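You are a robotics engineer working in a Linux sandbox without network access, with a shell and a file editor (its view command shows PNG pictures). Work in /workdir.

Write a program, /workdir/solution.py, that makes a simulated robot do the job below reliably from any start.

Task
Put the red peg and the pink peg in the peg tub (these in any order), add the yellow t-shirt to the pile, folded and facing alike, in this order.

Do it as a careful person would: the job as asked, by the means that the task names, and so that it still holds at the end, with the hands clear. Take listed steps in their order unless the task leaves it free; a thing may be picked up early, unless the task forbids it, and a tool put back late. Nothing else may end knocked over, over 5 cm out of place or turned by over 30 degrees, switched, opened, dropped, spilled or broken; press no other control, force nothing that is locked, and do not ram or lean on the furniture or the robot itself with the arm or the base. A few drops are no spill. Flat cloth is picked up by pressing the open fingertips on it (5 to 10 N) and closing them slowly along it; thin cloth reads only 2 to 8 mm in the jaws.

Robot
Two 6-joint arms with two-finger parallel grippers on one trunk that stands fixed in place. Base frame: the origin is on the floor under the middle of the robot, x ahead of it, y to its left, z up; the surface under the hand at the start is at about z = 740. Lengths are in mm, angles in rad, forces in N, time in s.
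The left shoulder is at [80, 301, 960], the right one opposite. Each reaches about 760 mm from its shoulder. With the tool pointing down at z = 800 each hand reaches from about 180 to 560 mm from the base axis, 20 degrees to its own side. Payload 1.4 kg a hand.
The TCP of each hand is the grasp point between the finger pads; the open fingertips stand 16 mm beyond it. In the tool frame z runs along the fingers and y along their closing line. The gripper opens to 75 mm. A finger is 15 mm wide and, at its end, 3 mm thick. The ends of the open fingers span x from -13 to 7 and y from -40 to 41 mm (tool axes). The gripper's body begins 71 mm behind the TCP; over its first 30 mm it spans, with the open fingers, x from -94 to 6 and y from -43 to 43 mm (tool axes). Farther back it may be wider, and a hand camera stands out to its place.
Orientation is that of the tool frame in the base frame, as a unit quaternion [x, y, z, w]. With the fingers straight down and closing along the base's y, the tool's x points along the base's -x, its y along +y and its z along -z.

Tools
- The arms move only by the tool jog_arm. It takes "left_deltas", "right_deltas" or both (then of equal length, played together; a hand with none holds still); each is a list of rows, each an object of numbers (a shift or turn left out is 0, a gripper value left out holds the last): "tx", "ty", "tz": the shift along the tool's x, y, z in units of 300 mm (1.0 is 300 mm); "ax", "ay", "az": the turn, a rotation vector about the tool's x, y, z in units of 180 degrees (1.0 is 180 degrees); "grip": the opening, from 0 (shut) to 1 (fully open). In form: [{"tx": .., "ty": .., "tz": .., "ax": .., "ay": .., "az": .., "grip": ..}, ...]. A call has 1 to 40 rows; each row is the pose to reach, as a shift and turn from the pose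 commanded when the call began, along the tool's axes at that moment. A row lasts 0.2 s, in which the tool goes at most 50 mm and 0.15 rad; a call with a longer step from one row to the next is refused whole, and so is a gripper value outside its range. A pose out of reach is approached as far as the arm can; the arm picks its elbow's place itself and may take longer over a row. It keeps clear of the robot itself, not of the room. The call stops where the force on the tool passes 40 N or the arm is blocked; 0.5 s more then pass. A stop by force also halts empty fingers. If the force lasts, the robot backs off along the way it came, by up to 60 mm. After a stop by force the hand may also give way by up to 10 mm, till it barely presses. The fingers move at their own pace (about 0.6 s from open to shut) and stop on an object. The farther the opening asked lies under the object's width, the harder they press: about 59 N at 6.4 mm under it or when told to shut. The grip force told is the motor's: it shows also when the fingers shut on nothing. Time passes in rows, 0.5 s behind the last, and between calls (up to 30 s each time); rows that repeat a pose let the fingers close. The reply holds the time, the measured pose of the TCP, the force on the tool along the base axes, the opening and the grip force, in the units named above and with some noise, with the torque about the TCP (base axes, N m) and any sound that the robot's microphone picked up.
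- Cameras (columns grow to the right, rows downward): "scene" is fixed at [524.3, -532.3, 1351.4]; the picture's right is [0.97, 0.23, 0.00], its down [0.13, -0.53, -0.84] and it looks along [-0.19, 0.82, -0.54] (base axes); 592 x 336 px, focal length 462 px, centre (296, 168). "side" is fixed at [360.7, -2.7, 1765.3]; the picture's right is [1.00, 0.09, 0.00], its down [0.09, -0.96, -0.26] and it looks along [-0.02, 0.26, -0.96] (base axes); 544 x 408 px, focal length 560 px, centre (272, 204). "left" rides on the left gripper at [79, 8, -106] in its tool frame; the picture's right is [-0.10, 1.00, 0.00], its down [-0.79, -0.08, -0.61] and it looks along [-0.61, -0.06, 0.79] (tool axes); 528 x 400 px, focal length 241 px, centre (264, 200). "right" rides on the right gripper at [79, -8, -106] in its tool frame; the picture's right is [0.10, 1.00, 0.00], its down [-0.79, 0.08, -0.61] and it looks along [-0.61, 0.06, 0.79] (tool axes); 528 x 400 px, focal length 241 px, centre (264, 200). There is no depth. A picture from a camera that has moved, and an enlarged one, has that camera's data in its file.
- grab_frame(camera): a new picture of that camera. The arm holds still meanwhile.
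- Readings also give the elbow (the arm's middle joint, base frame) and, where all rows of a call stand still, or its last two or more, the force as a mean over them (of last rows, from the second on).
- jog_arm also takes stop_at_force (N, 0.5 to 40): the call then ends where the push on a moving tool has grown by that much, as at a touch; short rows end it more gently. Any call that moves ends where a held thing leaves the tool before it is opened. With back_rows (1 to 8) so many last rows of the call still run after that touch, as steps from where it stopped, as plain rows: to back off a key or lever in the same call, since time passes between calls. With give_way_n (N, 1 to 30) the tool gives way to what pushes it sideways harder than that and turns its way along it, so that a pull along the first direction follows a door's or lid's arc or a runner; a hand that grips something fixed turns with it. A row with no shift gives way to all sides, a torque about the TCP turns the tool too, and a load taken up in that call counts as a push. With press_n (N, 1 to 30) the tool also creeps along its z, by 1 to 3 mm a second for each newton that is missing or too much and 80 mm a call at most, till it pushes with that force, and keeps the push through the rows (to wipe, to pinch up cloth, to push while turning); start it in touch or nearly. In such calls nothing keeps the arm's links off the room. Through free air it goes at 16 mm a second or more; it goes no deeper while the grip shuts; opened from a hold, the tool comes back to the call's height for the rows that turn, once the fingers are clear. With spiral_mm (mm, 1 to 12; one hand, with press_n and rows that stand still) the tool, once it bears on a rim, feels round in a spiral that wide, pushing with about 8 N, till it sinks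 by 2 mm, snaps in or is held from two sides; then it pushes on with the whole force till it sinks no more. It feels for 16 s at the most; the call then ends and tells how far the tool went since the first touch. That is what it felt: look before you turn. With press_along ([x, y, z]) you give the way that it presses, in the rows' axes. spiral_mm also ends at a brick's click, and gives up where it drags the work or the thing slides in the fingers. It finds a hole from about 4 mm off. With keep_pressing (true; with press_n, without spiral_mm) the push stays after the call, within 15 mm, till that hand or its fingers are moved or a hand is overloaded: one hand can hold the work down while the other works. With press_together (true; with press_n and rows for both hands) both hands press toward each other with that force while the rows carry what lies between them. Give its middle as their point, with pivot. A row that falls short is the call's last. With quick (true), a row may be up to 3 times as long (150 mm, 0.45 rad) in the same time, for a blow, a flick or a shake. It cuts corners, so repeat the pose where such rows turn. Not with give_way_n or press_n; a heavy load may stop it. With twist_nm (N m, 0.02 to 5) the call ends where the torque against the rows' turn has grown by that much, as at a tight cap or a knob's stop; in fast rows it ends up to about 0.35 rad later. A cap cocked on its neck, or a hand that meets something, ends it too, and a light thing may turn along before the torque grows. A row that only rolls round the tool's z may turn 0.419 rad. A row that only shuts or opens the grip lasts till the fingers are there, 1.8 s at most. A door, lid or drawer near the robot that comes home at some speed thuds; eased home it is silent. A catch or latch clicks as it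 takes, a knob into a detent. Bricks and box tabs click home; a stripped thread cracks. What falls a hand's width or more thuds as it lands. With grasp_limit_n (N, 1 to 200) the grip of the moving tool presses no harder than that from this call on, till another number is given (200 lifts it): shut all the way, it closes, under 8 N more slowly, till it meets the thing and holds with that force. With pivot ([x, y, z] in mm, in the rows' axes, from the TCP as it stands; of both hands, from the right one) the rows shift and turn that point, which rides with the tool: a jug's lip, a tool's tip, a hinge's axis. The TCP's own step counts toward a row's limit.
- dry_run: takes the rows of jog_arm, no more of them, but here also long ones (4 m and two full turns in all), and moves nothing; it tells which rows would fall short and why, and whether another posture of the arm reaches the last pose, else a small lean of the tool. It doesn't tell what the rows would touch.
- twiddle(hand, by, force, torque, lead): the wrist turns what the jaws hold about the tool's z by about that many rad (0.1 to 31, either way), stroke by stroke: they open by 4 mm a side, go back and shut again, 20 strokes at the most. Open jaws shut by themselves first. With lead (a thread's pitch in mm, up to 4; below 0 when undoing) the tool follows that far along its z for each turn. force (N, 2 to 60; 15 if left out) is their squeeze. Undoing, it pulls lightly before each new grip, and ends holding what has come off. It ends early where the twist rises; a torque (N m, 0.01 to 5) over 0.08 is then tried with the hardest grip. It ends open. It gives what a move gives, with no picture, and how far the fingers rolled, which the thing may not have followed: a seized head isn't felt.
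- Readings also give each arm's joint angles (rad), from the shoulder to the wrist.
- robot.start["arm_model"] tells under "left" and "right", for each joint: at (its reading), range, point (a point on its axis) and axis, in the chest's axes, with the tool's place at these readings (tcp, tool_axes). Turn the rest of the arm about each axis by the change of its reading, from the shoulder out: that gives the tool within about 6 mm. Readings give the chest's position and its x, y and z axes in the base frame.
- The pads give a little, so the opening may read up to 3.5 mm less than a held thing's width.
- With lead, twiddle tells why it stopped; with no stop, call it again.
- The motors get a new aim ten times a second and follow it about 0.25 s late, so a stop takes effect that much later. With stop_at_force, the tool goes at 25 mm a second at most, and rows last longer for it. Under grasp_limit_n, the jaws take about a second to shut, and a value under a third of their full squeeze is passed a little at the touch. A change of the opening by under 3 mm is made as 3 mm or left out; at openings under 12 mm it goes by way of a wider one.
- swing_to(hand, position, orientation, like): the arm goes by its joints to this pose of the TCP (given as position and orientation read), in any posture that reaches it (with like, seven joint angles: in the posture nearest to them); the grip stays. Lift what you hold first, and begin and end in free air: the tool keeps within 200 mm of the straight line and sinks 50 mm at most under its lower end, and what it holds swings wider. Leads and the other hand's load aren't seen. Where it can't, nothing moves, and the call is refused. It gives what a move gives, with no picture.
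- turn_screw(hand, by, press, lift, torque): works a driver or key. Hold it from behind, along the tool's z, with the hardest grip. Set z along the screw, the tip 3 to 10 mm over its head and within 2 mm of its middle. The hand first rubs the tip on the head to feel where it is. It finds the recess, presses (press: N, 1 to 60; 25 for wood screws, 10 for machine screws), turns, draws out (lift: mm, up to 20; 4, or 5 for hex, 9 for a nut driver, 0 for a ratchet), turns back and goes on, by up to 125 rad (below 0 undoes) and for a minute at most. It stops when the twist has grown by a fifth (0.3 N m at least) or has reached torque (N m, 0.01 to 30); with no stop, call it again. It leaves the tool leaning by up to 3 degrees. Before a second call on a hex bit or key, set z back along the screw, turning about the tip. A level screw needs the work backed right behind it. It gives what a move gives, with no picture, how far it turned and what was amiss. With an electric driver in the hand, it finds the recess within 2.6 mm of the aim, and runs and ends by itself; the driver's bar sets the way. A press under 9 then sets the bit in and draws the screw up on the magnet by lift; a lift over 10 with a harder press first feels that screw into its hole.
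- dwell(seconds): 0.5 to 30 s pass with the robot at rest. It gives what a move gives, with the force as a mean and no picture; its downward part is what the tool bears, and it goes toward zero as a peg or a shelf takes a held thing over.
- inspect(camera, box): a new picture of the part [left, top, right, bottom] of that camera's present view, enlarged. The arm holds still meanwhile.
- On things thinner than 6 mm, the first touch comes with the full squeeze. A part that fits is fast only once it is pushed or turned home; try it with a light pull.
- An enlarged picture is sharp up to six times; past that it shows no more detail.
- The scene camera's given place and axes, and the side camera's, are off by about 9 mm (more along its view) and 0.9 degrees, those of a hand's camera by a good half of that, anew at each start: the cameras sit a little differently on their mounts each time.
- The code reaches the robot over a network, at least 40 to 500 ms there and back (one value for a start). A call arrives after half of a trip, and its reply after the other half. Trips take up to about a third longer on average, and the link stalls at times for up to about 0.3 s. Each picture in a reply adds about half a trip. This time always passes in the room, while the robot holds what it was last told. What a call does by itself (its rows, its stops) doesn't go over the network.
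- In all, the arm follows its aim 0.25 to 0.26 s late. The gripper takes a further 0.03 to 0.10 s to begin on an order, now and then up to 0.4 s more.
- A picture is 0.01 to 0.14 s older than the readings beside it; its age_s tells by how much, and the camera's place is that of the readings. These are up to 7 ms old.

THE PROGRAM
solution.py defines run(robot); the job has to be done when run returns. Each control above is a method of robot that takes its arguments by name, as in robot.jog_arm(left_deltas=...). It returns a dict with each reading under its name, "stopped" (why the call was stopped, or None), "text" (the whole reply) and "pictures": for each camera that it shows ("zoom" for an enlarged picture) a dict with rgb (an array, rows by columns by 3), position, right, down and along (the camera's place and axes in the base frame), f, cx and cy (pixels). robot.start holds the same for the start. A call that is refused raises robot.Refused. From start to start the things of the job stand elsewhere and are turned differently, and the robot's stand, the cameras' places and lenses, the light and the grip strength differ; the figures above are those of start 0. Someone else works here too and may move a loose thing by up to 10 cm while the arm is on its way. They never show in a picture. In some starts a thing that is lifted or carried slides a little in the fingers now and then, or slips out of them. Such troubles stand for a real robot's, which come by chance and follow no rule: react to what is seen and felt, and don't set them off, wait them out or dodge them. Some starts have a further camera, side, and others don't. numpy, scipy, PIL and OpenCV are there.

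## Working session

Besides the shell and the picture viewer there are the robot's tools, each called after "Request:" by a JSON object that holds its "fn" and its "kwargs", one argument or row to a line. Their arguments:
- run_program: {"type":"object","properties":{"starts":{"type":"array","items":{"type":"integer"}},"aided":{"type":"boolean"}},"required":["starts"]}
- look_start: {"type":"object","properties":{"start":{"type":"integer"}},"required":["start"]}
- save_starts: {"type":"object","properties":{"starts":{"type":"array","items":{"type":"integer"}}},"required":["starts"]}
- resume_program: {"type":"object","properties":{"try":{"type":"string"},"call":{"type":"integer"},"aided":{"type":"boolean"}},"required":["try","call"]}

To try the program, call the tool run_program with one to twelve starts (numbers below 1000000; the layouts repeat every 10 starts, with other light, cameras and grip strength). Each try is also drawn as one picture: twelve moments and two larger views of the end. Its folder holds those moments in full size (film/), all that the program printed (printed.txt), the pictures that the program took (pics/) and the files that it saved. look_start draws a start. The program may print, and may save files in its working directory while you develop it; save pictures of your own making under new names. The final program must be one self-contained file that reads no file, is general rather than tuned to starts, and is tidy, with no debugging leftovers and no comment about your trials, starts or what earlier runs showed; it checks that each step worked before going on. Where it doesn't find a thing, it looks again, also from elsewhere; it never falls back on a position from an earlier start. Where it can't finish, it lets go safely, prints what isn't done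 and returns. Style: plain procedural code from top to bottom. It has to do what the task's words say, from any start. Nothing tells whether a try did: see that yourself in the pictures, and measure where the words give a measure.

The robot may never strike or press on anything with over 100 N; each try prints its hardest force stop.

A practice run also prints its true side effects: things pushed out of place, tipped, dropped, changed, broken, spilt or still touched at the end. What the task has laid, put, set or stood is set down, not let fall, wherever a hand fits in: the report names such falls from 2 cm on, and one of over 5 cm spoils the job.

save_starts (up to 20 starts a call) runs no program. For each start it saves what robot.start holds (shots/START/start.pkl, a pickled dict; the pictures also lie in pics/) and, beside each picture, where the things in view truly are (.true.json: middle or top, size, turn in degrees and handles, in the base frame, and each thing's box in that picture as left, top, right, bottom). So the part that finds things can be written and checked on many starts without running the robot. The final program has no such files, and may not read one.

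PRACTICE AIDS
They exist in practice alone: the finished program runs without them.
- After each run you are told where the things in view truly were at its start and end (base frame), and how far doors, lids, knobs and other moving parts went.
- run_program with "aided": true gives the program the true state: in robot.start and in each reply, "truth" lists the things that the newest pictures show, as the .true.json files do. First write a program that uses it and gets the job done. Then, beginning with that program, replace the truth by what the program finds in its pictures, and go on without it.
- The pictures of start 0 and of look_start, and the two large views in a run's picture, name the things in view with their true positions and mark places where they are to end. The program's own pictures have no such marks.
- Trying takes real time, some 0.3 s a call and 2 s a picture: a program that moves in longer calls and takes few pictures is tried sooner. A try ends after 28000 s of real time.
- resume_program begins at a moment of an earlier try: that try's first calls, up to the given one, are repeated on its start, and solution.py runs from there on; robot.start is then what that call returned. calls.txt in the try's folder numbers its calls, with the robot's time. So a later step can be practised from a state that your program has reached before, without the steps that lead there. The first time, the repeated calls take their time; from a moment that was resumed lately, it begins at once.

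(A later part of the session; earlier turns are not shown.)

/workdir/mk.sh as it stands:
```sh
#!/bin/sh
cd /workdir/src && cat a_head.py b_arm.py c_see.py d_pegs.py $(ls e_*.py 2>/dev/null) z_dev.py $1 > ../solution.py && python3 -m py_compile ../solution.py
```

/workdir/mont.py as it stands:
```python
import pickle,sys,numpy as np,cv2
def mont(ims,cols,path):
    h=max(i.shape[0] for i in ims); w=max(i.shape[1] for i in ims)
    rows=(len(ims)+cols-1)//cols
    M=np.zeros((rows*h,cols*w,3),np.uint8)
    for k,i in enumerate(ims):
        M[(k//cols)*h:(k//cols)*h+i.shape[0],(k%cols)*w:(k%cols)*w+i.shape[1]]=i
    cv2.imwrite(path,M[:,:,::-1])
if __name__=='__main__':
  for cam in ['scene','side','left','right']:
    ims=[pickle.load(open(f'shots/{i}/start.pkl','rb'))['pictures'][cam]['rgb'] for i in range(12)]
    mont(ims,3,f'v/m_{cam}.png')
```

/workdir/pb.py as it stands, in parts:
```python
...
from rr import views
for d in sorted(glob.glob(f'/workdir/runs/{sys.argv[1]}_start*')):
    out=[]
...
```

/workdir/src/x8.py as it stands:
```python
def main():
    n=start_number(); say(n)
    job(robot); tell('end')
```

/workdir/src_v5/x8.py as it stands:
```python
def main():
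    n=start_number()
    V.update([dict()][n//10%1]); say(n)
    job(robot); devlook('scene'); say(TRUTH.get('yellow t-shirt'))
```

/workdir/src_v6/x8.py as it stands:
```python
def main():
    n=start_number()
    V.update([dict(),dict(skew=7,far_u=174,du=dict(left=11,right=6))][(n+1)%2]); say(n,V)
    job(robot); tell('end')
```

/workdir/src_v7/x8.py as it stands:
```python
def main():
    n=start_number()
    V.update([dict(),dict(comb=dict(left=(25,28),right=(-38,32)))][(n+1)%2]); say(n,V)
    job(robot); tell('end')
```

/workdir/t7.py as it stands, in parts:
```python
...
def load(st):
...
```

Request:
{"fn": "run_program", "kwargs": {
  "starts": [120,121,122,123,124,125,126,127,128,129,131,138]
}}

```text
start 120: the program ran to its end; ended at 341 s after 176 calls; force stops 0; side effects: none; picture: runs/045_start120/film.png
truly, at the start (base frame, mm): red peg middle [286.0, 262.0, 748.0], turned -32.0 degrees; peg tub middle [622.0, 402.0, 757.0], turned -75.0 degrees; pink peg middle [454.0, 266.0, 748.0], turned -16.0 degrees; yellow t-shirt middle [491.0, 50.0, 742.0], its own corners (two of the hem, then the upper outer ends) [[259.0, -117.0, 742.0], [260.0, 216.0, 742.0], [606.0, 302.0, 743.0], [606.0, -203.0, 743.0]], the middle of its top edge [694.0, 50.0, 742.0], 100% lying open; folded blue t-shirt middle [376.0, 452.0, 771.0], turned -88.0 degrees; folded white t-shirt middle [374.0, 456.0, 750.0], turned -91.0 degrees; side panel middle [285.0, -345.0, 768.0], turned -90.0 degrees; side panel middle [337.0, -345.0, 768.0], turned -90.0 degrees; green roof middle [425.0, -341.0, 750.0], turned -90.0 degrees
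truly, at the end (base frame, mm): red peg middle [639.0, 406.0, 752.0], turned 105.0 degrees; peg tub middle [623.0, 402.0, 757.0], turned -75.0 degrees; pink peg middle [618.0, 400.0, 752.0], turned 100.0 degrees; yellow t-shirt middle [366.0, 457.0, 793.0], its own corners (two of the hem, then the upper outer ends) [[456.0, 482.0, 783.0], [450.0, 414.0, 792.0], [405.0, 516.0, 807.0], [393.0, 537.0, 797.0]], the middle of its top edge [483.0, 468.0, 783.0], 28% lying open; side panel middle [285.0, -345.0, 768.0], turned -90.0 degrees; side panel middle [337.0, -345.0, 768.0], turned -90.0 degrees; folded blue t-shirt middle [380.0, 446.0, 771.0], turned -87.0 degrees; folded white t-shirt middle [381.0, 446.0, 750.0], turned -88.0 degrees; long bench middle [295.0, -500.0, 749.0], turned -90.0 degrees; green roof middle [425.0, -341.0, 750.0], turned -90.0 degrees; long bench middle [295.0, -615.0, 749.0], turned -90.0 degrees; floor board middle [548.0, -445.0, 779.0], turned -90.0 degrees; driver seat middle [295.0, -710.0, 757.0], turned -90.0 degrees
The yellow t-shirt's edges are seen within 10 mm of the pile's.
Done.

start 121: the program ran to its end; ended at 469 s after 199 calls; force stops 0; side effects: none; picture: runs/045_start121/film.png
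truly, at the start (base frame, mm): red peg middle [249.0, 363.0, 748.0], turned 19.0 degrees; peg tub middle [612.0, 552.0, 757.0], turned 76.0 degrees; pink peg middle [387.0, 326.0, 748.0], turned 36.0 degrees; yellow t-shirt middle [441.0, 100.0, 742.0], its own corners (two of the hem, then the upper outer ends) [[209.0, -67.0, 742.0], [210.0, 266.0, 742.0], [556.0, 352.0, 743.0], [556.0, -153.0, 743.0]], the middle of its top edge [644.0, 100.0, 742.0], 100% lying open; folded blue t-shirt middle [378.0, 548.0, 771.0], turned -101.0 degrees; folded white t-shirt middle [376.0, 548.0, 750.0], turned -104.0 degrees; side panel middle [287.0, -295.0, 768.0], turned -90.0 degrees; side panel middle [235.0, -295.0, 768.0], turned -90.0 degrees; green roof middle [375.0, -291.0, 750.0], turned -90.0 degrees
truly, at the end (base frame, mm): red peg middle [634.0, 546.0, 752.0], turned 80.0 degrees; peg tub middle [608.0, 551.0, 757.0], turned 78.0 degrees; pink peg middle [602.0, 551.0, 752.0], turned 74.0 degrees; yellow t-shirt middle [383.0, 558.0, 794.0], its own corners (two of the hem, then the upper outer ends) [[498.0, 590.0, 783.0], [464.0, 516.0, 791.0], [424.0, 602.0, 801.0], [424.0, 637.0, 801.0]], the middle of its top edge [495.0, 553.0, 784.0], 27% lying open; side panel middle [287.0, -295.0, 768.0], turned -90.0 degrees; side panel middle [235.0, -295.0, 768.0], turned -90.0 degrees; long bench middle [245.0, -450.0, 749.0], turned -90.0 degrees; green roof middle [375.0, -291.0, 750.0], turned -90.0 degrees; folded blue t-shirt middle [378.0, 543.0, 771.0], turned -93.0 degrees; folded white t-shirt middle [377.0, 541.0, 750.0], turned -93.0 degrees; long bench middle [245.0, -565.0, 749.0], turned -90.0 degrees; floor board middle [498.0, -395.0, 779.0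], turned -90.0 degrees; driver seat middle [245.0, -660.0, 757.0], turned -90.0 degrees; leaflet middle [643.0, -560.0, 873.0], turned -90.0 degrees
The yellow t-shirt's edges are seen within 16 mm of the pile's.
Done.

start 122: the program ran to its end; ended at 360 s after 185 calls; force stops 0; side effects: none; picture: runs/045_start122/film.png
truly, at the start (base frame, mm): red peg middle [305.0, 283.0, 748.0], turned 0.0 degrees; peg tub middle [717.0, 515.0, 757.0], turned -89.0 degrees; pink peg middle [313.0, 244.0, 748.0], turned -3.0 degrees; yellow t-shirt middle [491.0, 50.0, 742.0], its own corners (two of the hem, then the upper outer ends) [[259.0, -117.0, 742.0], [260.0, 216.0, 742.0], [606.0, 302.0, 743.0], [606.0, -203.0, 743.0]], the middle of its top edge [694.0, 50.0, 742.0], 100% lying open; folded blue t-shirt middle [401.0, 462.0, 771.0], turned -86.0 degrees; folded white t-shirt middle [402.0, 468.0, 750.0], turned -89.0 degrees; side panel middle [285.0, -345.0, 768.0], turned -90.0 degrees; side panel middle [337.0, -345.0, 768.0], turned -90.0 degrees; green roof middle [425.0, -341.0, 750.0], turned -90.0 degrees; dish rack middle [-200.0, 768.0, 973.0], turned 0.0 degrees
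truly, at the end (base frame, mm): red peg middle [726.0, 512.0, 752.0], turned 98.0 degrees; peg tub middle [706.0, 513.0, 757.0], turned -85.0 degrees; pink peg middle [700.0, 518.0, 753.0], turned 89.0 degrees; yellow t-shirt middle [403.0, 454.0, 795.0], its own corners (two of the hem, then the upper outer ends) [[493.0, 479.0, 783.0], [475.0, 408.0, 794.0], [440.0, 502.0, 806.0], [429.0, 531.0, 797.0]], the middle of its top edge [518.0, 463.0, 782.0], 27% lying open; side panel middle [285.0, -345.0, 768.0], turned -90.0 degrees; side panel middle [337.0, -345.0, 768.0], turned -90.0 degrees; folded blue t-shirt middle [405.0, 456.0, 771.0], turned -84.0 degrees; long bench middle [295.0, -500.0, 749.0], turned -90.0 degrees; folded white t-shirt middle [406.0, 459.0, 750.0], turned -85.0 degrees; green roof middle [425.0, -341.0, 750.0], turned -90.0 degrees; long bench middle [295.0, -615.0, 749.0], turned -90.0 degrees; floor board middle [548.0, -445.0, 779.0], turned -90.0 degrees; driver seat middle [295.0, -710.0, 757.0], turned -90.0 degrees; windscreen frame middle [295.0, -765.0, 768.0], turned -90.0 degrees
The yellow t-shirt's edges are seen within 16 mm of the pile's.
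Done.

start 123: the program ran to its end; ended at 371 s after 193 calls; force stops 0; side effects: none; picture: runs/045_start123/film.png
truly, at the start (base frame, mm): red peg middle [311.0, 307.0, 748.0], turned 2.0 degrees; peg tub middle [645.0, 447.0, 757.0], turned 120.0 degrees; pink peg middle [416.0, 334.0, 748.0], turned -7.0 degrees; yellow t-shirt middle [491.0, 100.0, 742.0], its own corners (two of the hem, then the upper outer ends) [[259.0, -67.0, 742.0], [260.0, 266.0, 742.0], [606.0, 352.0, 743.0], [606.0, -153.0, 743.0]], the middle of its top edge [694.0, 100.0, 742.0], 100% lying open; folded blue t-shirt middle [384.0, 492.0, 771.0], turned -82.0 degrees; folded white t-shirt middle [384.0, 500.0, 750.0], turned -84.0 degrees; side panel middle [285.0, -295.0, 768.0], turned -90.0 degrees; side panel middle [337.0, -295.0, 768.0], turned -90.0 degrees; green roof middle [425.0, -291.0, 750.0], turned -90.0 degrees
truly, at the end (base frame, mm): red peg middle [661.0, 459.0, 752.0], turned 121.0 degrees; peg tub middle [646.0, 446.0, 757.0], turned 121.0 degrees; pink peg middle [639.0, 443.0, 752.0], turned 121.0 degrees; yellow t-shirt middle [375.0, 484.0, 793.0], its own corners (two of the hem, then the upper outer ends) [[463.0, 525.0, 783.0], [474.0, 478.0, 791.0], [404.0, 543.0, 803.0], [384.0, 562.0, 802.0]], the middle of its top edge [484.0, 509.0, 783.0], 28% lying open; side panel middle [285.0, -295.0, 768.0], turned -90.0 degrees; side panel middle [337.0, -295.0, 768.0], turned -90.0 degrees; long bench middle [295.0, -450.0, 749.0], turned -90.0 degrees; folded blue t-shirt middle [384.0, 487.0, 771.0], turned -78.0 degrees; folded white t-shirt middle [384.0, 493.0, 750.0], turned -79.0 degrees; green roof middle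 [425.0, -291.0, 750.0], turned -90.0 degrees; long bench middle [295.0, -565.0, 749.0], turned -90.0 degrees; floor board middle [548.0, -395.0, 779.0], turned -90.0 degrees; driver seat middle [295.0, -660.0, 757.0], turned -90.0 degrees; windscreen frame middle [295.0, -715.0, 768.0], turned -90.0 degrees
The yellow t-shirt's edges are seen within 8 mm of the pile's.
Done.

start 124: the program ran to its end; ended at 378 s after 200 calls; force stops 1, the hardest at 40 N; side effects: none; picture: runs/045_start124/film.png
truly, at the start (base frame, mm): red peg middle [295.0, 330.0, 748.0], turned 8.0 degrees; peg tub middle [663.0, 443.0, 757.0], turned 142.0 degrees; pink peg middle [411.0, 286.0, 748.0], turned -7.0 degrees; yellow t-shirt middle [491.0, 100.0, 742.0], its own corners (two of the hem, then the upper outer ends) [[259.0, -67.0, 742.0], [260.0, 266.0, 742.0], [606.0, 352.0, 743.0], [606.0, -153.0, 743.0]], the middle of its top edge [694.0, 100.0, 742.0], 100% lying open; folded blue t-shirt middle [403.0, 480.0, 771.0], turned -81.0 degrees; folded white t-shirt middle [403.0, 489.0, 750.0], turned -84.0 degrees; side panel middle [285.0, -295.0, 768.0], turned -90.0 degrees; side panel middle [337.0, -295.0, 768.0], turned -90.0 degrees; green roof middle [425.0, -291.0, 750.0], turned -90.0 degrees
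truly, at the end (base frame, mm): red peg middle [672.0, 455.0, 752.0], turned -39.0 degrees; peg tub middle [665.0, 444.0, 757.0], turned 141.0 degrees; pink peg middle [650.0, 444.0, 752.0], turned -32.0 degrees; yellow t-shirt middle [399.0, 492.0, 794.0], its own corners (two of the hem, then the upper outer ends) [[491.0, 538.0, 784.0], [478.0, 460.0, 794.0], [442.0, 544.0, 801.0], [410.0, 575.0, 801.0]], the middle of its top edge [513.0, 506.0, 783.0], 27% lying open; side panel middle [285.0, -295.0, 768.0], turned -90.0 degrees; side panel middle [337.0, -295.0, 768.0], turned -90.0 degrees; long bench middle [295.0, -450.0, 749.0], turned -90.0 degrees; folded blue t-shirt middle [408.0, 476.0, 771.0], turned -82.0 degrees; folded white t-shirt middle [409.0, 473.0, 750.0], turned -85.0 degrees; green roof middle [425.0, -291.0, 750.0], turned -90.0 degrees; long bench middle [295.0, -565.0, 749.0], turned -90.0 degrees; floor board middle [548.0, -395.0, 779.0], turned -90.0 degrees; driver seat middle [295.0, -660.0, 757.0], turned -90.0 degrees; windscreen frame middle [295.0, -715.0, 768.0], turned -90.0 degrees
The yellow t-shirt's edges are seen within 7 mm of the pile's.
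Done.

start 125: the program ran to its end; ended at 370 s after 182 calls; force stops 0; side effects: none; picture: runs/045_start125/film.png
truly, at the start (base frame, mm): red peg middle [303.0, 308.0, 748.0], turned 7.0 degrees; peg tub middle [664.0, 558.0, 757.0], turned -90.0 degrees; pink peg middle [409.0, 339.0, 748.0], turned 17.0 degrees; yellow t-shirt middle [491.0, 100.0, 742.0], its own corners (two of the hem, then the upper outer ends) [[260.0, -67.0, 742.0], [260.0, 266.0, 742.0], [606.0, 352.0, 743.0], [606.0, -152.0, 743.0]], the middle of its top edge [694.0, 100.0, 742.0], 100% lying open; folded blue t-shirt middle [373.0, 487.0, 771.0], turned -89.0 degrees; folded white t-shirt middle [371.0, 490.0, 750.0], turned -91.0 degrees; side panel middle [285.0, -295.0, 768.0], turned -90.0 degrees; side panel middle [337.0, -295.0, 768.0], turned -90.0 degrees; green roof middle [425.0, -291.0, 750.0], turned -90.0 degrees; dish rack middle [-200.0, 818.0, 973.0], turned 0.0 degrees
truly, at the end (base frame, mm): red peg middle [677.0, 561.0, 752.0], turned 95.0 degrees; peg tub middle [656.0, 556.0, 757.0], turned -88.0 degrees; pink peg middle [640.0, 552.0, 753.0], turned 100.0 degrees; yellow t-shirt middle [358.0, 479.0, 793.0], its own corners (two of the hem, then the upper outer ends) [[438.0, 496.0, 783.0], [450.0, 449.0, 790.0], [396.0, 531.0, 803.0], [381.0, 558.0, 793.0]], the middle of its top edge [476.0, 494.0, 783.0], 29% lying open; side panel middle [285.0, -295.0, 768.0], turned -90.0 degrees; side panel middle [337.0, -295.0, 768.0], turned -90.0 degrees; long bench middle [295.0, -450.0, 749.0], turned -90.0 degrees; folded blue t-shirt middle [374.0, 479.0, 771.0], turned -87.0 degrees; folded white t-shirt middle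 [374.0, 483.0, 750.0], turned -87.0 degrees; green roof middle [425.0, -291.0, 750.0], turned -90.0 degrees; long bench middle [295.0, -565.0, 749.0], turned -90.0 degrees; floor board middle [548.0, -395.0, 779.0], turned -90.0 degrees; driver seat middle [295.0, -660.0, 757.0], turned -90.0 degrees; windscreen frame middle [295.0, -715.0, 768.0], turned -90.0 degrees
The yellow t-shirt's edges are seen within 9 mm of the pile's.
Done.

start 126: the program ran to its end; ended at 448 s after 198 calls; force stops 0; side effects: none; picture: runs/045_start126/film.png
truly, at the start (base frame, mm): red peg middle [276.0, 341.0, 748.0], turned -11.0 degrees; peg tub middle [609.0, 493.0, 757.0], turned -164.0 degrees; pink peg middle [375.0, 341.0, 748.0], turned 0.0 degrees; yellow t-shirt middle [441.0, 150.0, 742.0], its own corners (two of the hem, then the upper outer ends) [[210.0, -17.0, 742.0], [210.0, 316.0, 742.0], [556.0, 402.0, 743.0], [556.0, -103.0, 743.0]], the middle of its top edge [644.0, 150.0, 742.0], 100% lying open; folded blue t-shirt middle [351.0, 541.0, 771.0], turned -90.0 degrees; folded white t-shirt middle [349.0, 543.0, 750.0], turned -93.0 degrees; side panel middle [287.0, -245.0, 768.0], turned -90.0 degrees; side panel middle [235.0, -245.0, 768.0], turned -90.0 degrees; green roof middle [375.0, -241.0, 750.0], turned -90.0 degrees
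truly, at the end (base frame, mm): red peg middle [603.0, 509.0, 752.0], turned 17.0 degrees; peg tub middle [611.0, 493.0, 757.0], turned -164.0 degrees; pink peg middle [612.0, 488.0, 753.0], turned 21.0 degrees; yellow t-shirt middle [341.0, 544.0, 793.0], its own corners (two of the hem, then the upper outer ends) [[428.0, 572.0, 784.0], [427.0, 520.0, 794.0], [380.0, 602.0, 801.0], [371.0, 626.0, 797.0]], the middle of its top edge [456.0, 547.0, 784.0], 28% lying open; long bench middle [245.0, -400.0, 749.0], turned -90.0 degrees; side panel middle [287.0, -245.0, 768.0], turned -90.0 degrees; side panel middle [235.0, -245.0, 768.0], turned -90.0 degrees; long bench middle [245.0, -515.0, 749.0], turned -90.0 degrees; green roof middle [375.0, -241.0, 750.0], turned -90.0 degrees; folded blue t-shirt middle [349.0, 536.0, 771.0], turned -88.0 degrees; folded white t-shirt middle [354.0, 538.0, 750.0], turned -88.0 degrees; floor board middle [498.0, -345.0, 779.0], turned -90.0 degrees; driver seat middle [245.0, -610.0, 757.0], turned -90.0 degrees; windscreen frame middle [245.0, -665.0, 768.0], turned -90.0 degrees; leaflet middle [643.0, -510.0, 873.0], turned -90.0 degrees
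The yellow t-shirt's edges are seen within 8 mm of the pile's.
Done.

start 127: the program ran to its end; ended at 379 s after 184 calls; force stops 0; side effects: none; picture: runs/045_start127/film.png
truly, at the start (base frame, mm): red peg middle [326.0, 288.0, 748.0], turned -3.0 degrees; peg tub middle [620.0, 589.0, 757.0], turned 71.0 degrees; pink peg middle [446.0, 307.0, 748.0], turned 21.0 degrees; yellow t-shirt middle [491.0, 100.0, 742.0], its own corners (two of the hem, then the upper outer ends) [[259.0, -67.0, 742.0], [260.0, 266.0, 742.0], [606.0, 352.0, 743.0], [606.0, -153.0, 743.0]], the middle of its top edge [694.0, 100.0, 742.0], 100% lying open; folded blue t-shirt middle [386.0, 492.0, 771.0], turned -81.0 degrees; folded white t-shirt middle [385.0, 501.0, 750.0], turned -83.0 degrees; side panel middle [285.0, -295.0, 768.0], turned -90.0 degrees; side panel middle [337.0, -295.0, 768.0], turned -90.0 degrees; green roof middle [425.0, -291.0, 750.0], turned -90.0 degrees
truly, at the end (base frame, mm): red peg middle [635.0, 579.0, 752.0], turned 67.0 degrees; peg tub middle [620.0, 588.0, 757.0], turned 71.0 degrees; pink peg middle [609.0, 591.0, 753.0], turned 67.0 degrees; yellow t-shirt middle [378.0, 480.0, 793.0], its own corners (two of the hem, then the upper outer ends) [[458.0, 520.0, 783.0], [458.0, 450.0, 792.0], [410.0, 533.0, 804.0], [387.0, 559.0, 809.0]], the middle of its top edge [492.0, 500.0, 783.0], 28% lying open; side panel middle [285.0, -295.0, 768.0], turned -90.0 degrees; side panel middle [337.0, -295.0, 768.0], turned -90.0 degrees; long bench middle [295.0, -450.0, 749.0], turned -90.0 degrees; folded blue t-shirt middle [389.0, 488.0, 771.0], turned -80.0 degrees; green roof middle [425.0, -291.0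, 750.0], turned -90.0 degrees; folded white t-shirt middle [389.0, 494.0, 750.0], turned -79.0 degrees; long bench middle [295.0, -565.0, 749.0], turned -90.0 degrees; floor board middle [548.0, -395.0, 779.0], turned -90.0 degrees; driver seat middle [295.0, -660.0, 757.0], turned -90.0 degrees; windscreen frame middle [295.0, -715.0, 768.0], turned -90.0 degrees
The yellow t-shirt's edges are seen within 11 mm of the pile's.
Done.

start 128: the program ran to its end; ended at 380 s after 195 calls; force stops 0; side effects: none; picture: runs/045_start128/film.png
truly, at the start (base frame, mm): red peg middle [283.0, 376.0, 748.0], turned -16.0 degrees; peg tub middle [704.0, 444.0, 757.0], turned -6.0 degrees; pink peg middle [418.0, 365.0, 748.0], turned 5.0 degrees; yellow t-shirt middle [491.0, 150.0, 742.0], its own corners (two of the hem, then the upper outer ends) [[260.0, -17.0, 742.0], [260.0, 316.0, 742.0], [606.0, 402.0, 743.0], [606.0, -102.0, 743.0]], the middle of its top edge [694.0, 150.0, 742.0], 100% lying open; folded blue t-shirt middle [397.0, 542.0, 771.0], turned -76.0 degrees; folded white t-shirt middle [396.0, 551.0, 750.0], turned -78.0 degrees; side panel middle [285.0, -245.0, 768.0], turned -90.0 degrees; side panel middle [337.0, -245.0, 768.0], turned -90.0 degrees; green roof middle [425.0, -241.0, 750.0], turned -90.0 degrees
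truly, at the end (base frame, mm): red peg middle [709.0, 460.0, 752.0], turned -32.0 degrees; peg tub middle [710.0, 448.0, 757.0], turned -8.0 degrees; pink peg middle [701.0, 444.0, 752.0], turned -26.0 degrees; yellow t-shirt middle [399.0, 550.0, 794.0], its own corners (two of the hem, then the upper outer ends) [[481.0, 576.0, 783.0], [500.0, 540.0, 796.0], [433.0, 609.0, 803.0], [402.0, 630.0, 802.0]], the middle of its top edge [508.0, 579.0, 782.0], 27% lying open; long bench middle [295.0, -400.0, 749.0], turned -90.0 degrees; side panel middle [285.0, -245.0, 768.0], turned -90.0 degrees; side panel middle [337.0, -245.0, 768.0], turned -90.0 degrees; long bench middle [295.0, -515.0, 749.0], turned -90.0 degrees; green roof middle [425.0, -241.0, 750.0], turned -90.0 degrees; folded blue t-shirt middle [405.0, 536.0, 771.0], turned -73.0 degrees; folded white t-shirt middle [404.0, 535.0, 750.0], turned -74.0 degrees; driver seat middle [295.0, -610.0, 757.0], turned -90.0 degrees; floor board middle [548.0, -345.0, 779.0], turned -90.0 degrees; windscreen frame middle [295.0, -665.0, 768.0], turned -90.0 degrees
The yellow t-shirt's edges are seen within 11 mm of the pile's.
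Done.

start 129: the program ran to its end; ended at 391 s after 196 calls; force stops 0; side effects: none; picture: runs/045_start129/film.png
truly, at the start (base frame, mm): red peg middle [277.0, 243.0, 748.0], turned -9.0 degrees; peg tub middle [656.0, 547.0, 757.0], turned 112.0 degrees; pink peg middle [338.0, 290.0, 748.0], turned 0.0 degrees; yellow t-shirt middle [491.0, 50.0, 742.0], its own corners (two of the hem, then the upper outer ends) [[259.0, -117.0, 742.0], [260.0, 216.0, 742.0], [606.0, 302.0, 743.0], [606.0, -203.0, 743.0]], the middle of its top edge [694.0, 50.0, 742.0], 100% lying open; folded blue t-shirt middle [391.0, 433.0, 771.0], turned -82.0 degrees; folded white t-shirt middle [391.0, 441.0, 750.0], turned -85.0 degrees; side panel middle [285.0, -345.0, 768.0], turned -90.0 degrees; side panel middle [337.0, -345.0, 768.0], turned -90.0 degrees; green roof middle [425.0, -341.0, 750.0], turned -90.0 degrees
truly, at the end (base frame, mm): red peg middle [663.0, 554.0, 752.0], turned 117.0 degrees; peg tub middle [650.0, 546.0, 757.0], turned 113.0 degrees; pink peg middle [639.0, 549.0, 752.0], turned 109.0 degrees; yellow t-shirt middle [385.0, 423.0, 793.0], its own corners (two of the hem, then the upper outer ends) [[467.0, 460.0, 785.0], [471.0, 404.0, 793.0], [418.0, 487.0, 802.0], [393.0, 507.0, 804.0]], the middle of its top edge [497.0, 445.0, 783.0], 28% lying open; side panel middle [285.0, -345.0, 768.0], turned -90.0 degrees; side panel middle [337.0, -345.0, 768.0], turned -90.0 degrees; folded blue t-shirt middle [390.0, 428.0, 771.0], turned -80.0 degrees; folded white t-shirt middle [391.0, 433.0, 750.0], turned -81.0 degrees; long bench middle [295.0, -500.0, 749.0], turned -90.0 degrees; green roof middle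 [425.0, -341.0, 750.0], turned -90.0 degrees; long bench middle [295.0, -615.0, 749.0], turned -90.0 degrees; floor board middle [548.0, -445.0, 779.0], turned -90.0 degrees; driver seat middle [295.0, -710.0, 757.0], turned -90.0 degrees; windscreen frame middle [295.0, -765.0, 768.0], turned -90.0 degrees
The yellow t-shirt's edges are seen within 6 mm of the pile's.
Done.

start 131: the program ran to its end; ended at 431 s after 193 calls; force stops 0; side effects: none; picture: runs/045_start131/film.png
truly, at the start (base frame, mm): red peg middle [249.0, 363.0, 748.0], turned 19.0 degrees; peg tub middle [612.0, 552.0, 757.0], turned 76.0 degrees; pink peg middle [387.0, 326.0, 748.0], turned 36.0 degrees; yellow t-shirt middle [441.0, 100.0, 742.0], its own corners (two of the hem, then the upper outer ends) [[209.0, -67.0, 742.0], [210.0, 266.0, 742.0], [556.0, 352.0, 743.0], [556.0, -153.0, 743.0]], the middle of its top edge [644.0, 100.0, 742.0], 100% lying open; folded blue t-shirt middle [378.0, 548.0, 771.0], turned -101.0 degrees; folded white t-shirt middle [376.0, 548.0, 750.0], turned -104.0 degrees; side panel middle [287.0, -295.0, 768.0], turned -90.0 degrees; side panel middle [235.0, -295.0, 768.0], turned -90.0 degrees; green roof middle [375.0, -291.0, 750.0], turned -90.0 degrees
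truly, at the end (base frame, mm): red peg middle [631.0, 548.0, 752.0], turned 79.0 degrees; peg tub middle [616.0, 553.0, 757.0], turned 77.0 degrees; pink peg middle [614.0, 558.0, 752.0], turned 70.0 degrees; yellow t-shirt middle [364.0, 546.0, 794.0], its own corners (two of the hem, then the upper outer ends) [[449.0, 546.0, 783.0], [426.0, 478.0, 795.0], [408.0, 596.0, 805.0], [412.0, 622.0, 799.0]], the middle of its top edge [478.0, 528.0, 783.0], 28% lying open; side panel middle [287.0, -295.0, 768.0], turned -90.0 degrees; side panel middle [235.0, -295.0, 768.0], turned -90.0 degrees; long bench middle [245.0, -450.0, 749.0], turned -90.0 degrees; green roof middle [375.0, -291.0, 750.0], turned -90.0 degrees; folded blue t-shirt middle [379.0, 543.0, 771.0], turned -93.0 degrees; folded white t-shirt middle [376.0, 540.0, 750.0], turned -93.0 degrees; long bench middle [245.0, -565.0, 749.0], turned -90.0 degrees; floor board middle [498.0, -395.0, 779.0], turned -90.0 degrees; driver seat middle [245.0, -660.0, 757.0], turned -90.0 degrees; leaflet middle [643.0, -560.0, 873.0], turned -90.0 degrees
The yellow t-shirt's edges are seen within 13 mm of the pile's.
Done.

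start 138: the program ran to its end; ended at 447 s after 197 calls; force stops 0; side effects: none; picture: runs/045_start138/film.png
truly, at the start (base frame, mm): red peg middle [283.0, 376.0, 748.0], turned -16.0 degrees; peg tub middle [704.0, 443.0, 757.0], turned -6.0 degrees; pink peg middle [418.0, 365.0, 748.0], turned 5.0 degrees; yellow t-shirt middle [491.0, 150.0, 742.0], its own corners (two of the hem, then the upper outer ends) [[260.0, -17.0, 742.0], [260.0, 316.0, 742.0], [606.0, 402.0, 743.0], [606.0, -103.0, 743.0]], the middle of its top edge [694.0, 150.0, 742.0], 100% lying open; folded blue t-shirt middle [397.0, 542.0, 771.0], turned -76.0 degrees; side panel middle [285.0, -245.0, 768.0], turned -90.0 degrees; folded white t-shirt middle [396.0, 551.0, 750.0], turned -78.0 degrees; side panel middle [337.0, -245.0, 768.0], turned -90.0 degrees; green roof middle [425.0, -241.0, 750.0], turned -90.0 degrees
truly, at the end (base frame, mm): red peg middle [719.0, 456.0, 752.0], turned -42.0 degrees; peg tub middle [718.0, 449.0, 757.0], turned -8.0 degrees; pink peg middle [702.0, 443.0, 752.0], turned -34.0 degrees; yellow t-shirt middle [394.0, 549.0, 794.0], its own corners (two of the hem, then the upper outer ends) [[474.0, 584.0, 784.0], [493.0, 541.0, 794.0], [427.0, 610.0, 798.0], [396.0, 629.0, 794.0]], the middle of its top edge [501.0, 579.0, 783.0], 27% lying open; long bench middle [295.0, -400.0, 749.0], turned -90.0 degrees; side panel middle [285.0, -245.0, 768.0], turned -90.0 degrees; side panel middle [337.0, -245.0, 768.0], turned -90.0 degrees; long bench middle [295.0, -515.0, 749.0], turned -90.0 degrees; folded blue t-shirt middle [400.0, 536.0, 771.0], turned -74.0 degrees; green roof middle [425.0, -241.0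, 750.0], turned -90.0 degrees; folded white t-shirt middle [400.0, 537.0, 750.0], turned -75.0 degrees; driver seat middle [295.0, -610.0, 757.0], turned -90.0 degrees; floor board middle [548.0, -345.0, 779.0], turned -90.0 degrees; windscreen frame middle [295.0, -665.0, 768.0], turned -90.0 degrees
The yellow t-shirt's edges are seen within 9 mm of the pile's.
Done.
```

```bash
cd /workdir && cp solution.py v/final_045.py && ls runs/045_start124/pics | tail -8; ls runs/045_start124/pics | wc -l; cat runs/045_start124/pics/$(ls runs/045_start124/pics | grep json | tail -1) | head -c 700; echo; grep -n -i "force\b\|stopp" runs/045_start124/calls.txt | cut -c1-220 | head; head -c 900 runs/045_start124/calls.txt; ls runs/045_start124
```

```text
196_left.json
196_left.png
206_left.json
206_left.png
228_left.json
228_left.png
236_left.json
236_left.png
90
{"position": [227.4, 441.8, 1126.7], "right": [-0.0672, 0.9945, 0.0798], "down": [0.7166, -0.0076, 0.6975], "along": [0.6943, 0.1041, -0.7121], "f": 241.4, "cx": 264.0, "cy": 200.0, "age_s": 0.032}
1 2.9 s jog_arm
2 4.6 s jog_arm
3 5.7 s dwell
4 5.8 s grab_frame
5 8.7 s jog_arm
6 9.8 s dwell
7 9.8 s grab_frame
8 13.5 s jog_arm
9 14.6 s dwell
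10 14.7 s grab_frame
11 16.8 s jog_arm
12 17.9 s dwell
13 17.9 s grab_frame
14 21.6 s jog_arm
15 22.7 s dwell
16 22.8 s grab_frame
17 25.9 s jog_arm
18 28.3 s jog_arm
19 29.4 s dwell
20 29.5 s grab_frame
21 32.6 s jog_arm
22 33.6 s dwell
23 33.7 s grab_frame
24 37.5 s jog_arm
25 38.6 s dwell
26 38.7 s grab_frame
27 40.6 s jog_arm
28 41.6 s dwell
29 41.7 s grab_frame
30 45.6 s jog_arm
31 46.7 s dwell
32 46.8 s grab_frame
33 50.7 s jog_arm
34 51.3 s grab_frame
35 52.7 s jog_arm
36 53.8 s dwell
37 53.8 s grab_frame
38 55.6 s jog_arm
39 56.7 s dwell
40 56.8 s grab_frame
41 57.0 s grab_frame
42 59.4 s jog_arm
43 60.4 s dwell
44 60.5 s grab_frame
45 61.1 s grab_frame
46 64.2 s jog_arm
47 65.3 s dwell
48 65.4 s grab_frame
49 65.7 s dry_run
50 65.8 s dcalls.txt
film
film.png
pics
printed.txt
solution.py
```

```bash
cd /workdir && cat > fv.py <<'E'
import sys,glob,json,cv2,numpy as np
from mont import mont
# fv.py run index : the index-th last hand picture of each start, seen from above round the yellow patch
ims=[]
for d in sorted(glob.glob(f'runs/{sys.argv[1]}_start*')):
    f=sorted(glob.glob(d+'/pics/*_left.png'))[-int(sys.argv[2])]; j=json.load(open(f[:-3]+'json')); rgb=cv2.imread(f)[...,::-1]
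    A=np.array([j['right'],j['down'],j['along']]).T
    def top(cx,cy,half,res):
        X,Y=np.meshgrid(np.arange(cx+half,cx-half,-res),np.arange(cy+half,cy-half,-res),indexing='ij')
        q=(np.dstack([X,Y,X*0+797])-j['position'])@A; p=q[...,:2]/np.maximum(q[...,2:],1e-3)*j['f']+[j['cx'],j['cy']]-.5
        return cv2.remap(np.ascontiguousarray(rgb),np.clip(p,-9,9000).astype('f4'),None,cv2.INTER_CUBIC),X,Y
    im,X,Y=top(420,400,330,3); i=im.astype(float)+1; m=(i[...,2]/i[...,1]<0.5)&(i[...,0]/i[...,1]>0.9)&(i[...,0]/i[...,1]<1.5)&(i[...,0]>60)
    im=top(np.median(X[m]),np.median(Y[m]),165,1.2)[0]; im=np.clip(im*(200/np.percentile(im.max(2),90)),0,255).astype('u1')
    cv2.putText(im,d[-8:],(4,14),0,.5,(255,255,255)); ims.append(im)
mont(ims,4,'v/p.png')
E
python3 fv.py 045 1; awk '{printf "%s:%s:%s ", $1,$2,substr($4,1,3)}' runs/045_start124/calls.txt | cut -c1-3500; grep -v -E "^[0-9]+ [0-9.]+ s [a-z_]+$" runs/045_start124/calls.txt | head
```

```text
1:2.9:jog 2:4.6:jog 3:5.7:dwe 4:5.8:gra 5:8.7:jog 6:9.8:dwe 7:9.8:gra 8:13.5:jog 9:14.6:dwe 10:14.7:gra 11:16.8:jog 12:17.9:dwe 13:17.9:gra 14:21.6:jog 15:22.7:dwe 16:22.8:gra 17:25.9:jog 18:28.3:jog 19:29.4:dwe 20:29.5:gra 21:32.6:jog 22:33.6:dwe 23:33.7:gra 24:37.5:jog 25:38.6:dwe 26:38.7:gra 27:40.6:jog 28:41.6:dwe 29:41.7:gra 30:45.6:jog 31:46.7:dwe 32:46.8:gra 33:50.7:jog 34:51.3:gra 35:52.7:jog 36:53.8:dwe 37:53.8:gra 38:55.6:jog 39:56.7:dwe 40:56.8:gra 41:57.0:gra 42:59.4:jog 43:60.4:dwe 44:60.5:gra 45:61.1:gra 46:64.2:jog 47:65.3:dwe 48:65.4:gra 49:65.7:dry 50:65.8:dry 51:67.5:jog 52:68.6:dwe 53:68.7:gra 54:71.0:jog 55:72.8:jog 56:74.2:jog 57:78.2:jog 58:79.3:dwe 59:79.4:gra 60:82.7:jog 61:85.8:jog 62:89.8:jog 63:90.9:dwe 64:91.0:gra 65:91.5:gra 66:94.7:jog 67:95.8:dwe 68:95.9:gra 69:96.1:dry 70:98.3:jog 71:99.4:dwe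 72:99.5:gra 73:101.8:jog 74:103.6:jog 75:105.4:jog 76:108.5:jog 77:109.6:dwe 78:109.7:gra 79:112.9:jog 80:113.8:jog 81:114.6:jog 82:117.1:jog 83:121.2:jog 84:122.2:dwe 85:122.3:gra 86:127.9:jog 87:129.1:dwe 88:129.1:gra 89:133.0:jog 90:136.0:jog 91:137.6:jog 92:138.4:jog 93:140.6:jog 94:141.9:jog 95:144.2:jog 96:145.3:dwe 97:145.3:gra 98:146.5:dwe 99:146.6:gra 100:148.3:jog 101:149.1:jog 102:151.5:jog 103:153.3:jog 104:155.7:jog 105:158.0:jog 106:161.6:jog 107:162.4:swi 108:165.8:jog 109:168.4:jog 110:171.2:jog 111:172.0:swi 112:175.4:jog 113:176.5:dwe 114:176.6:gra 115:180.6:jog 116:184.0:jog 117:185.1:dwe 118:185.2:gra 119:186.7:jog 120:187.8:dwe 121:187.8:gra 122:191.6:jog 123:195.2:jog 124:196.8:jog 125:197.6:jog 126:199.8:jog 127:201.7:jog 128:203.1:jog 129:209.7:jog 130:212.7:jog 131:216.1:jog 132:219.6:jog 133:220.7:dwe 134:220.7:gra 135:224.4:jog 136:228.3:jog 137:229.9:jog 138:230.7:jog 139:232.9:jog 140:235.2:jog 141:238.5:jog 142:239.5:dwe 143:239.6:gra 144:240.8:dwe 145:240.9:gra 146:245.4:jog 147:248.2:jog 148:252.1:jog 149:255.5:jog 150:256.6:dwe 151:256.7:gra 152:260.2:jog 153:261.3:dwe 154:261.4:gra 155:264.9:jog 156:267.7:jog 157:273.9:jog 158:275.9:jog 159:281.7:jog 160:282.8:dwe 161:282.9:gra 162:284.9:jog 163:286.0:dwe 164:286.1:gra 165:289.6:jog 166:292.7:jog 167:294.3:jog 168:295.1:jog 169:297.4:jog 170:299.2:jog 171:302.0:jog 172:303.1:dwe 173:303.1:gra 174:304.8:jog 175:307.0:jog 176:308.8:jog 177:315.1:jog 178:319.7:jog 179:323.1:jog 180:326.1:jog 181:328.1:jog 182:331.8:jog 183:334.6:jog 184:338.0:jog 185:341.2:jog 186:344.8:jog 187:348.6:jog 188:350.6:jog 189:353.8:jog 190:357.0:jog 191:358.1:dwe 192:358.2:gra 193:360.5:jog 194:363.1:jog 195:369.4:jog 196:371.4:jog 197:374.7:jog 198:375.8:dwe 199:375.8:gra 200:377.6:jog 
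```

View /workdir/v/p.png

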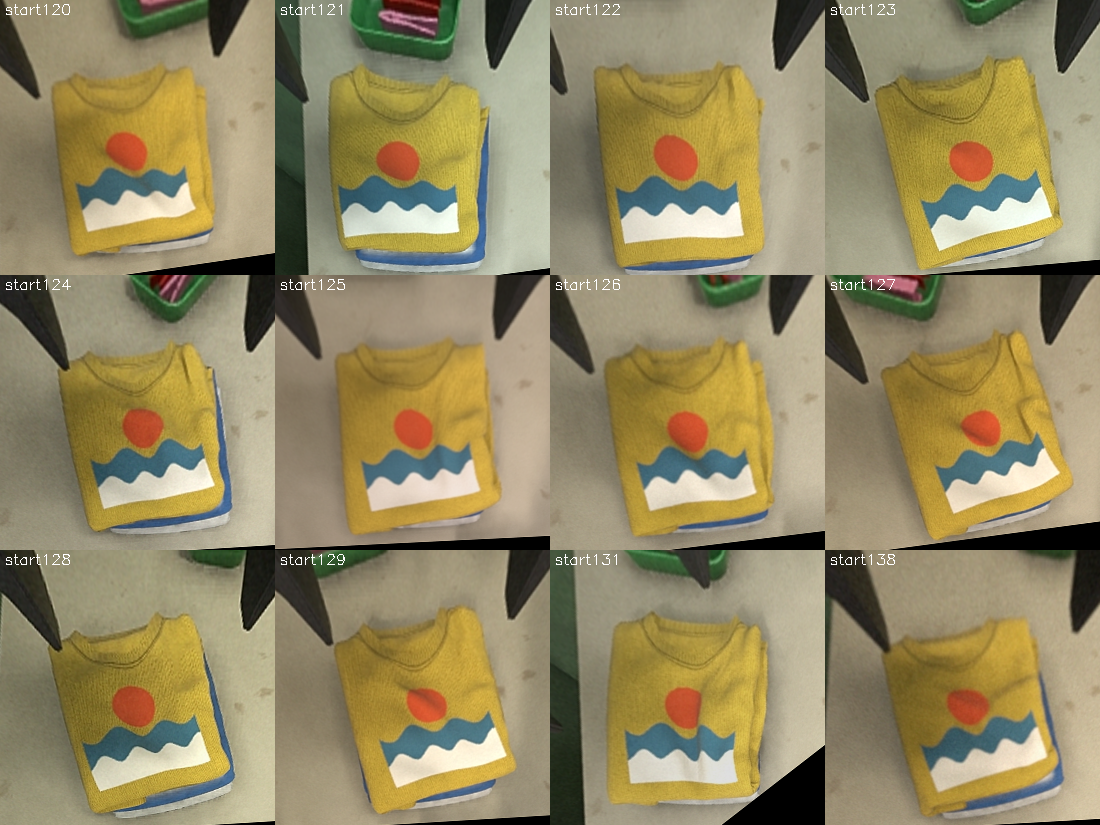

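```bash
cd /workdir && rm -rf src_v8 && cp -r src src_v8 && ./mk.sh x8.py && echo ok
```

```text
ok
```

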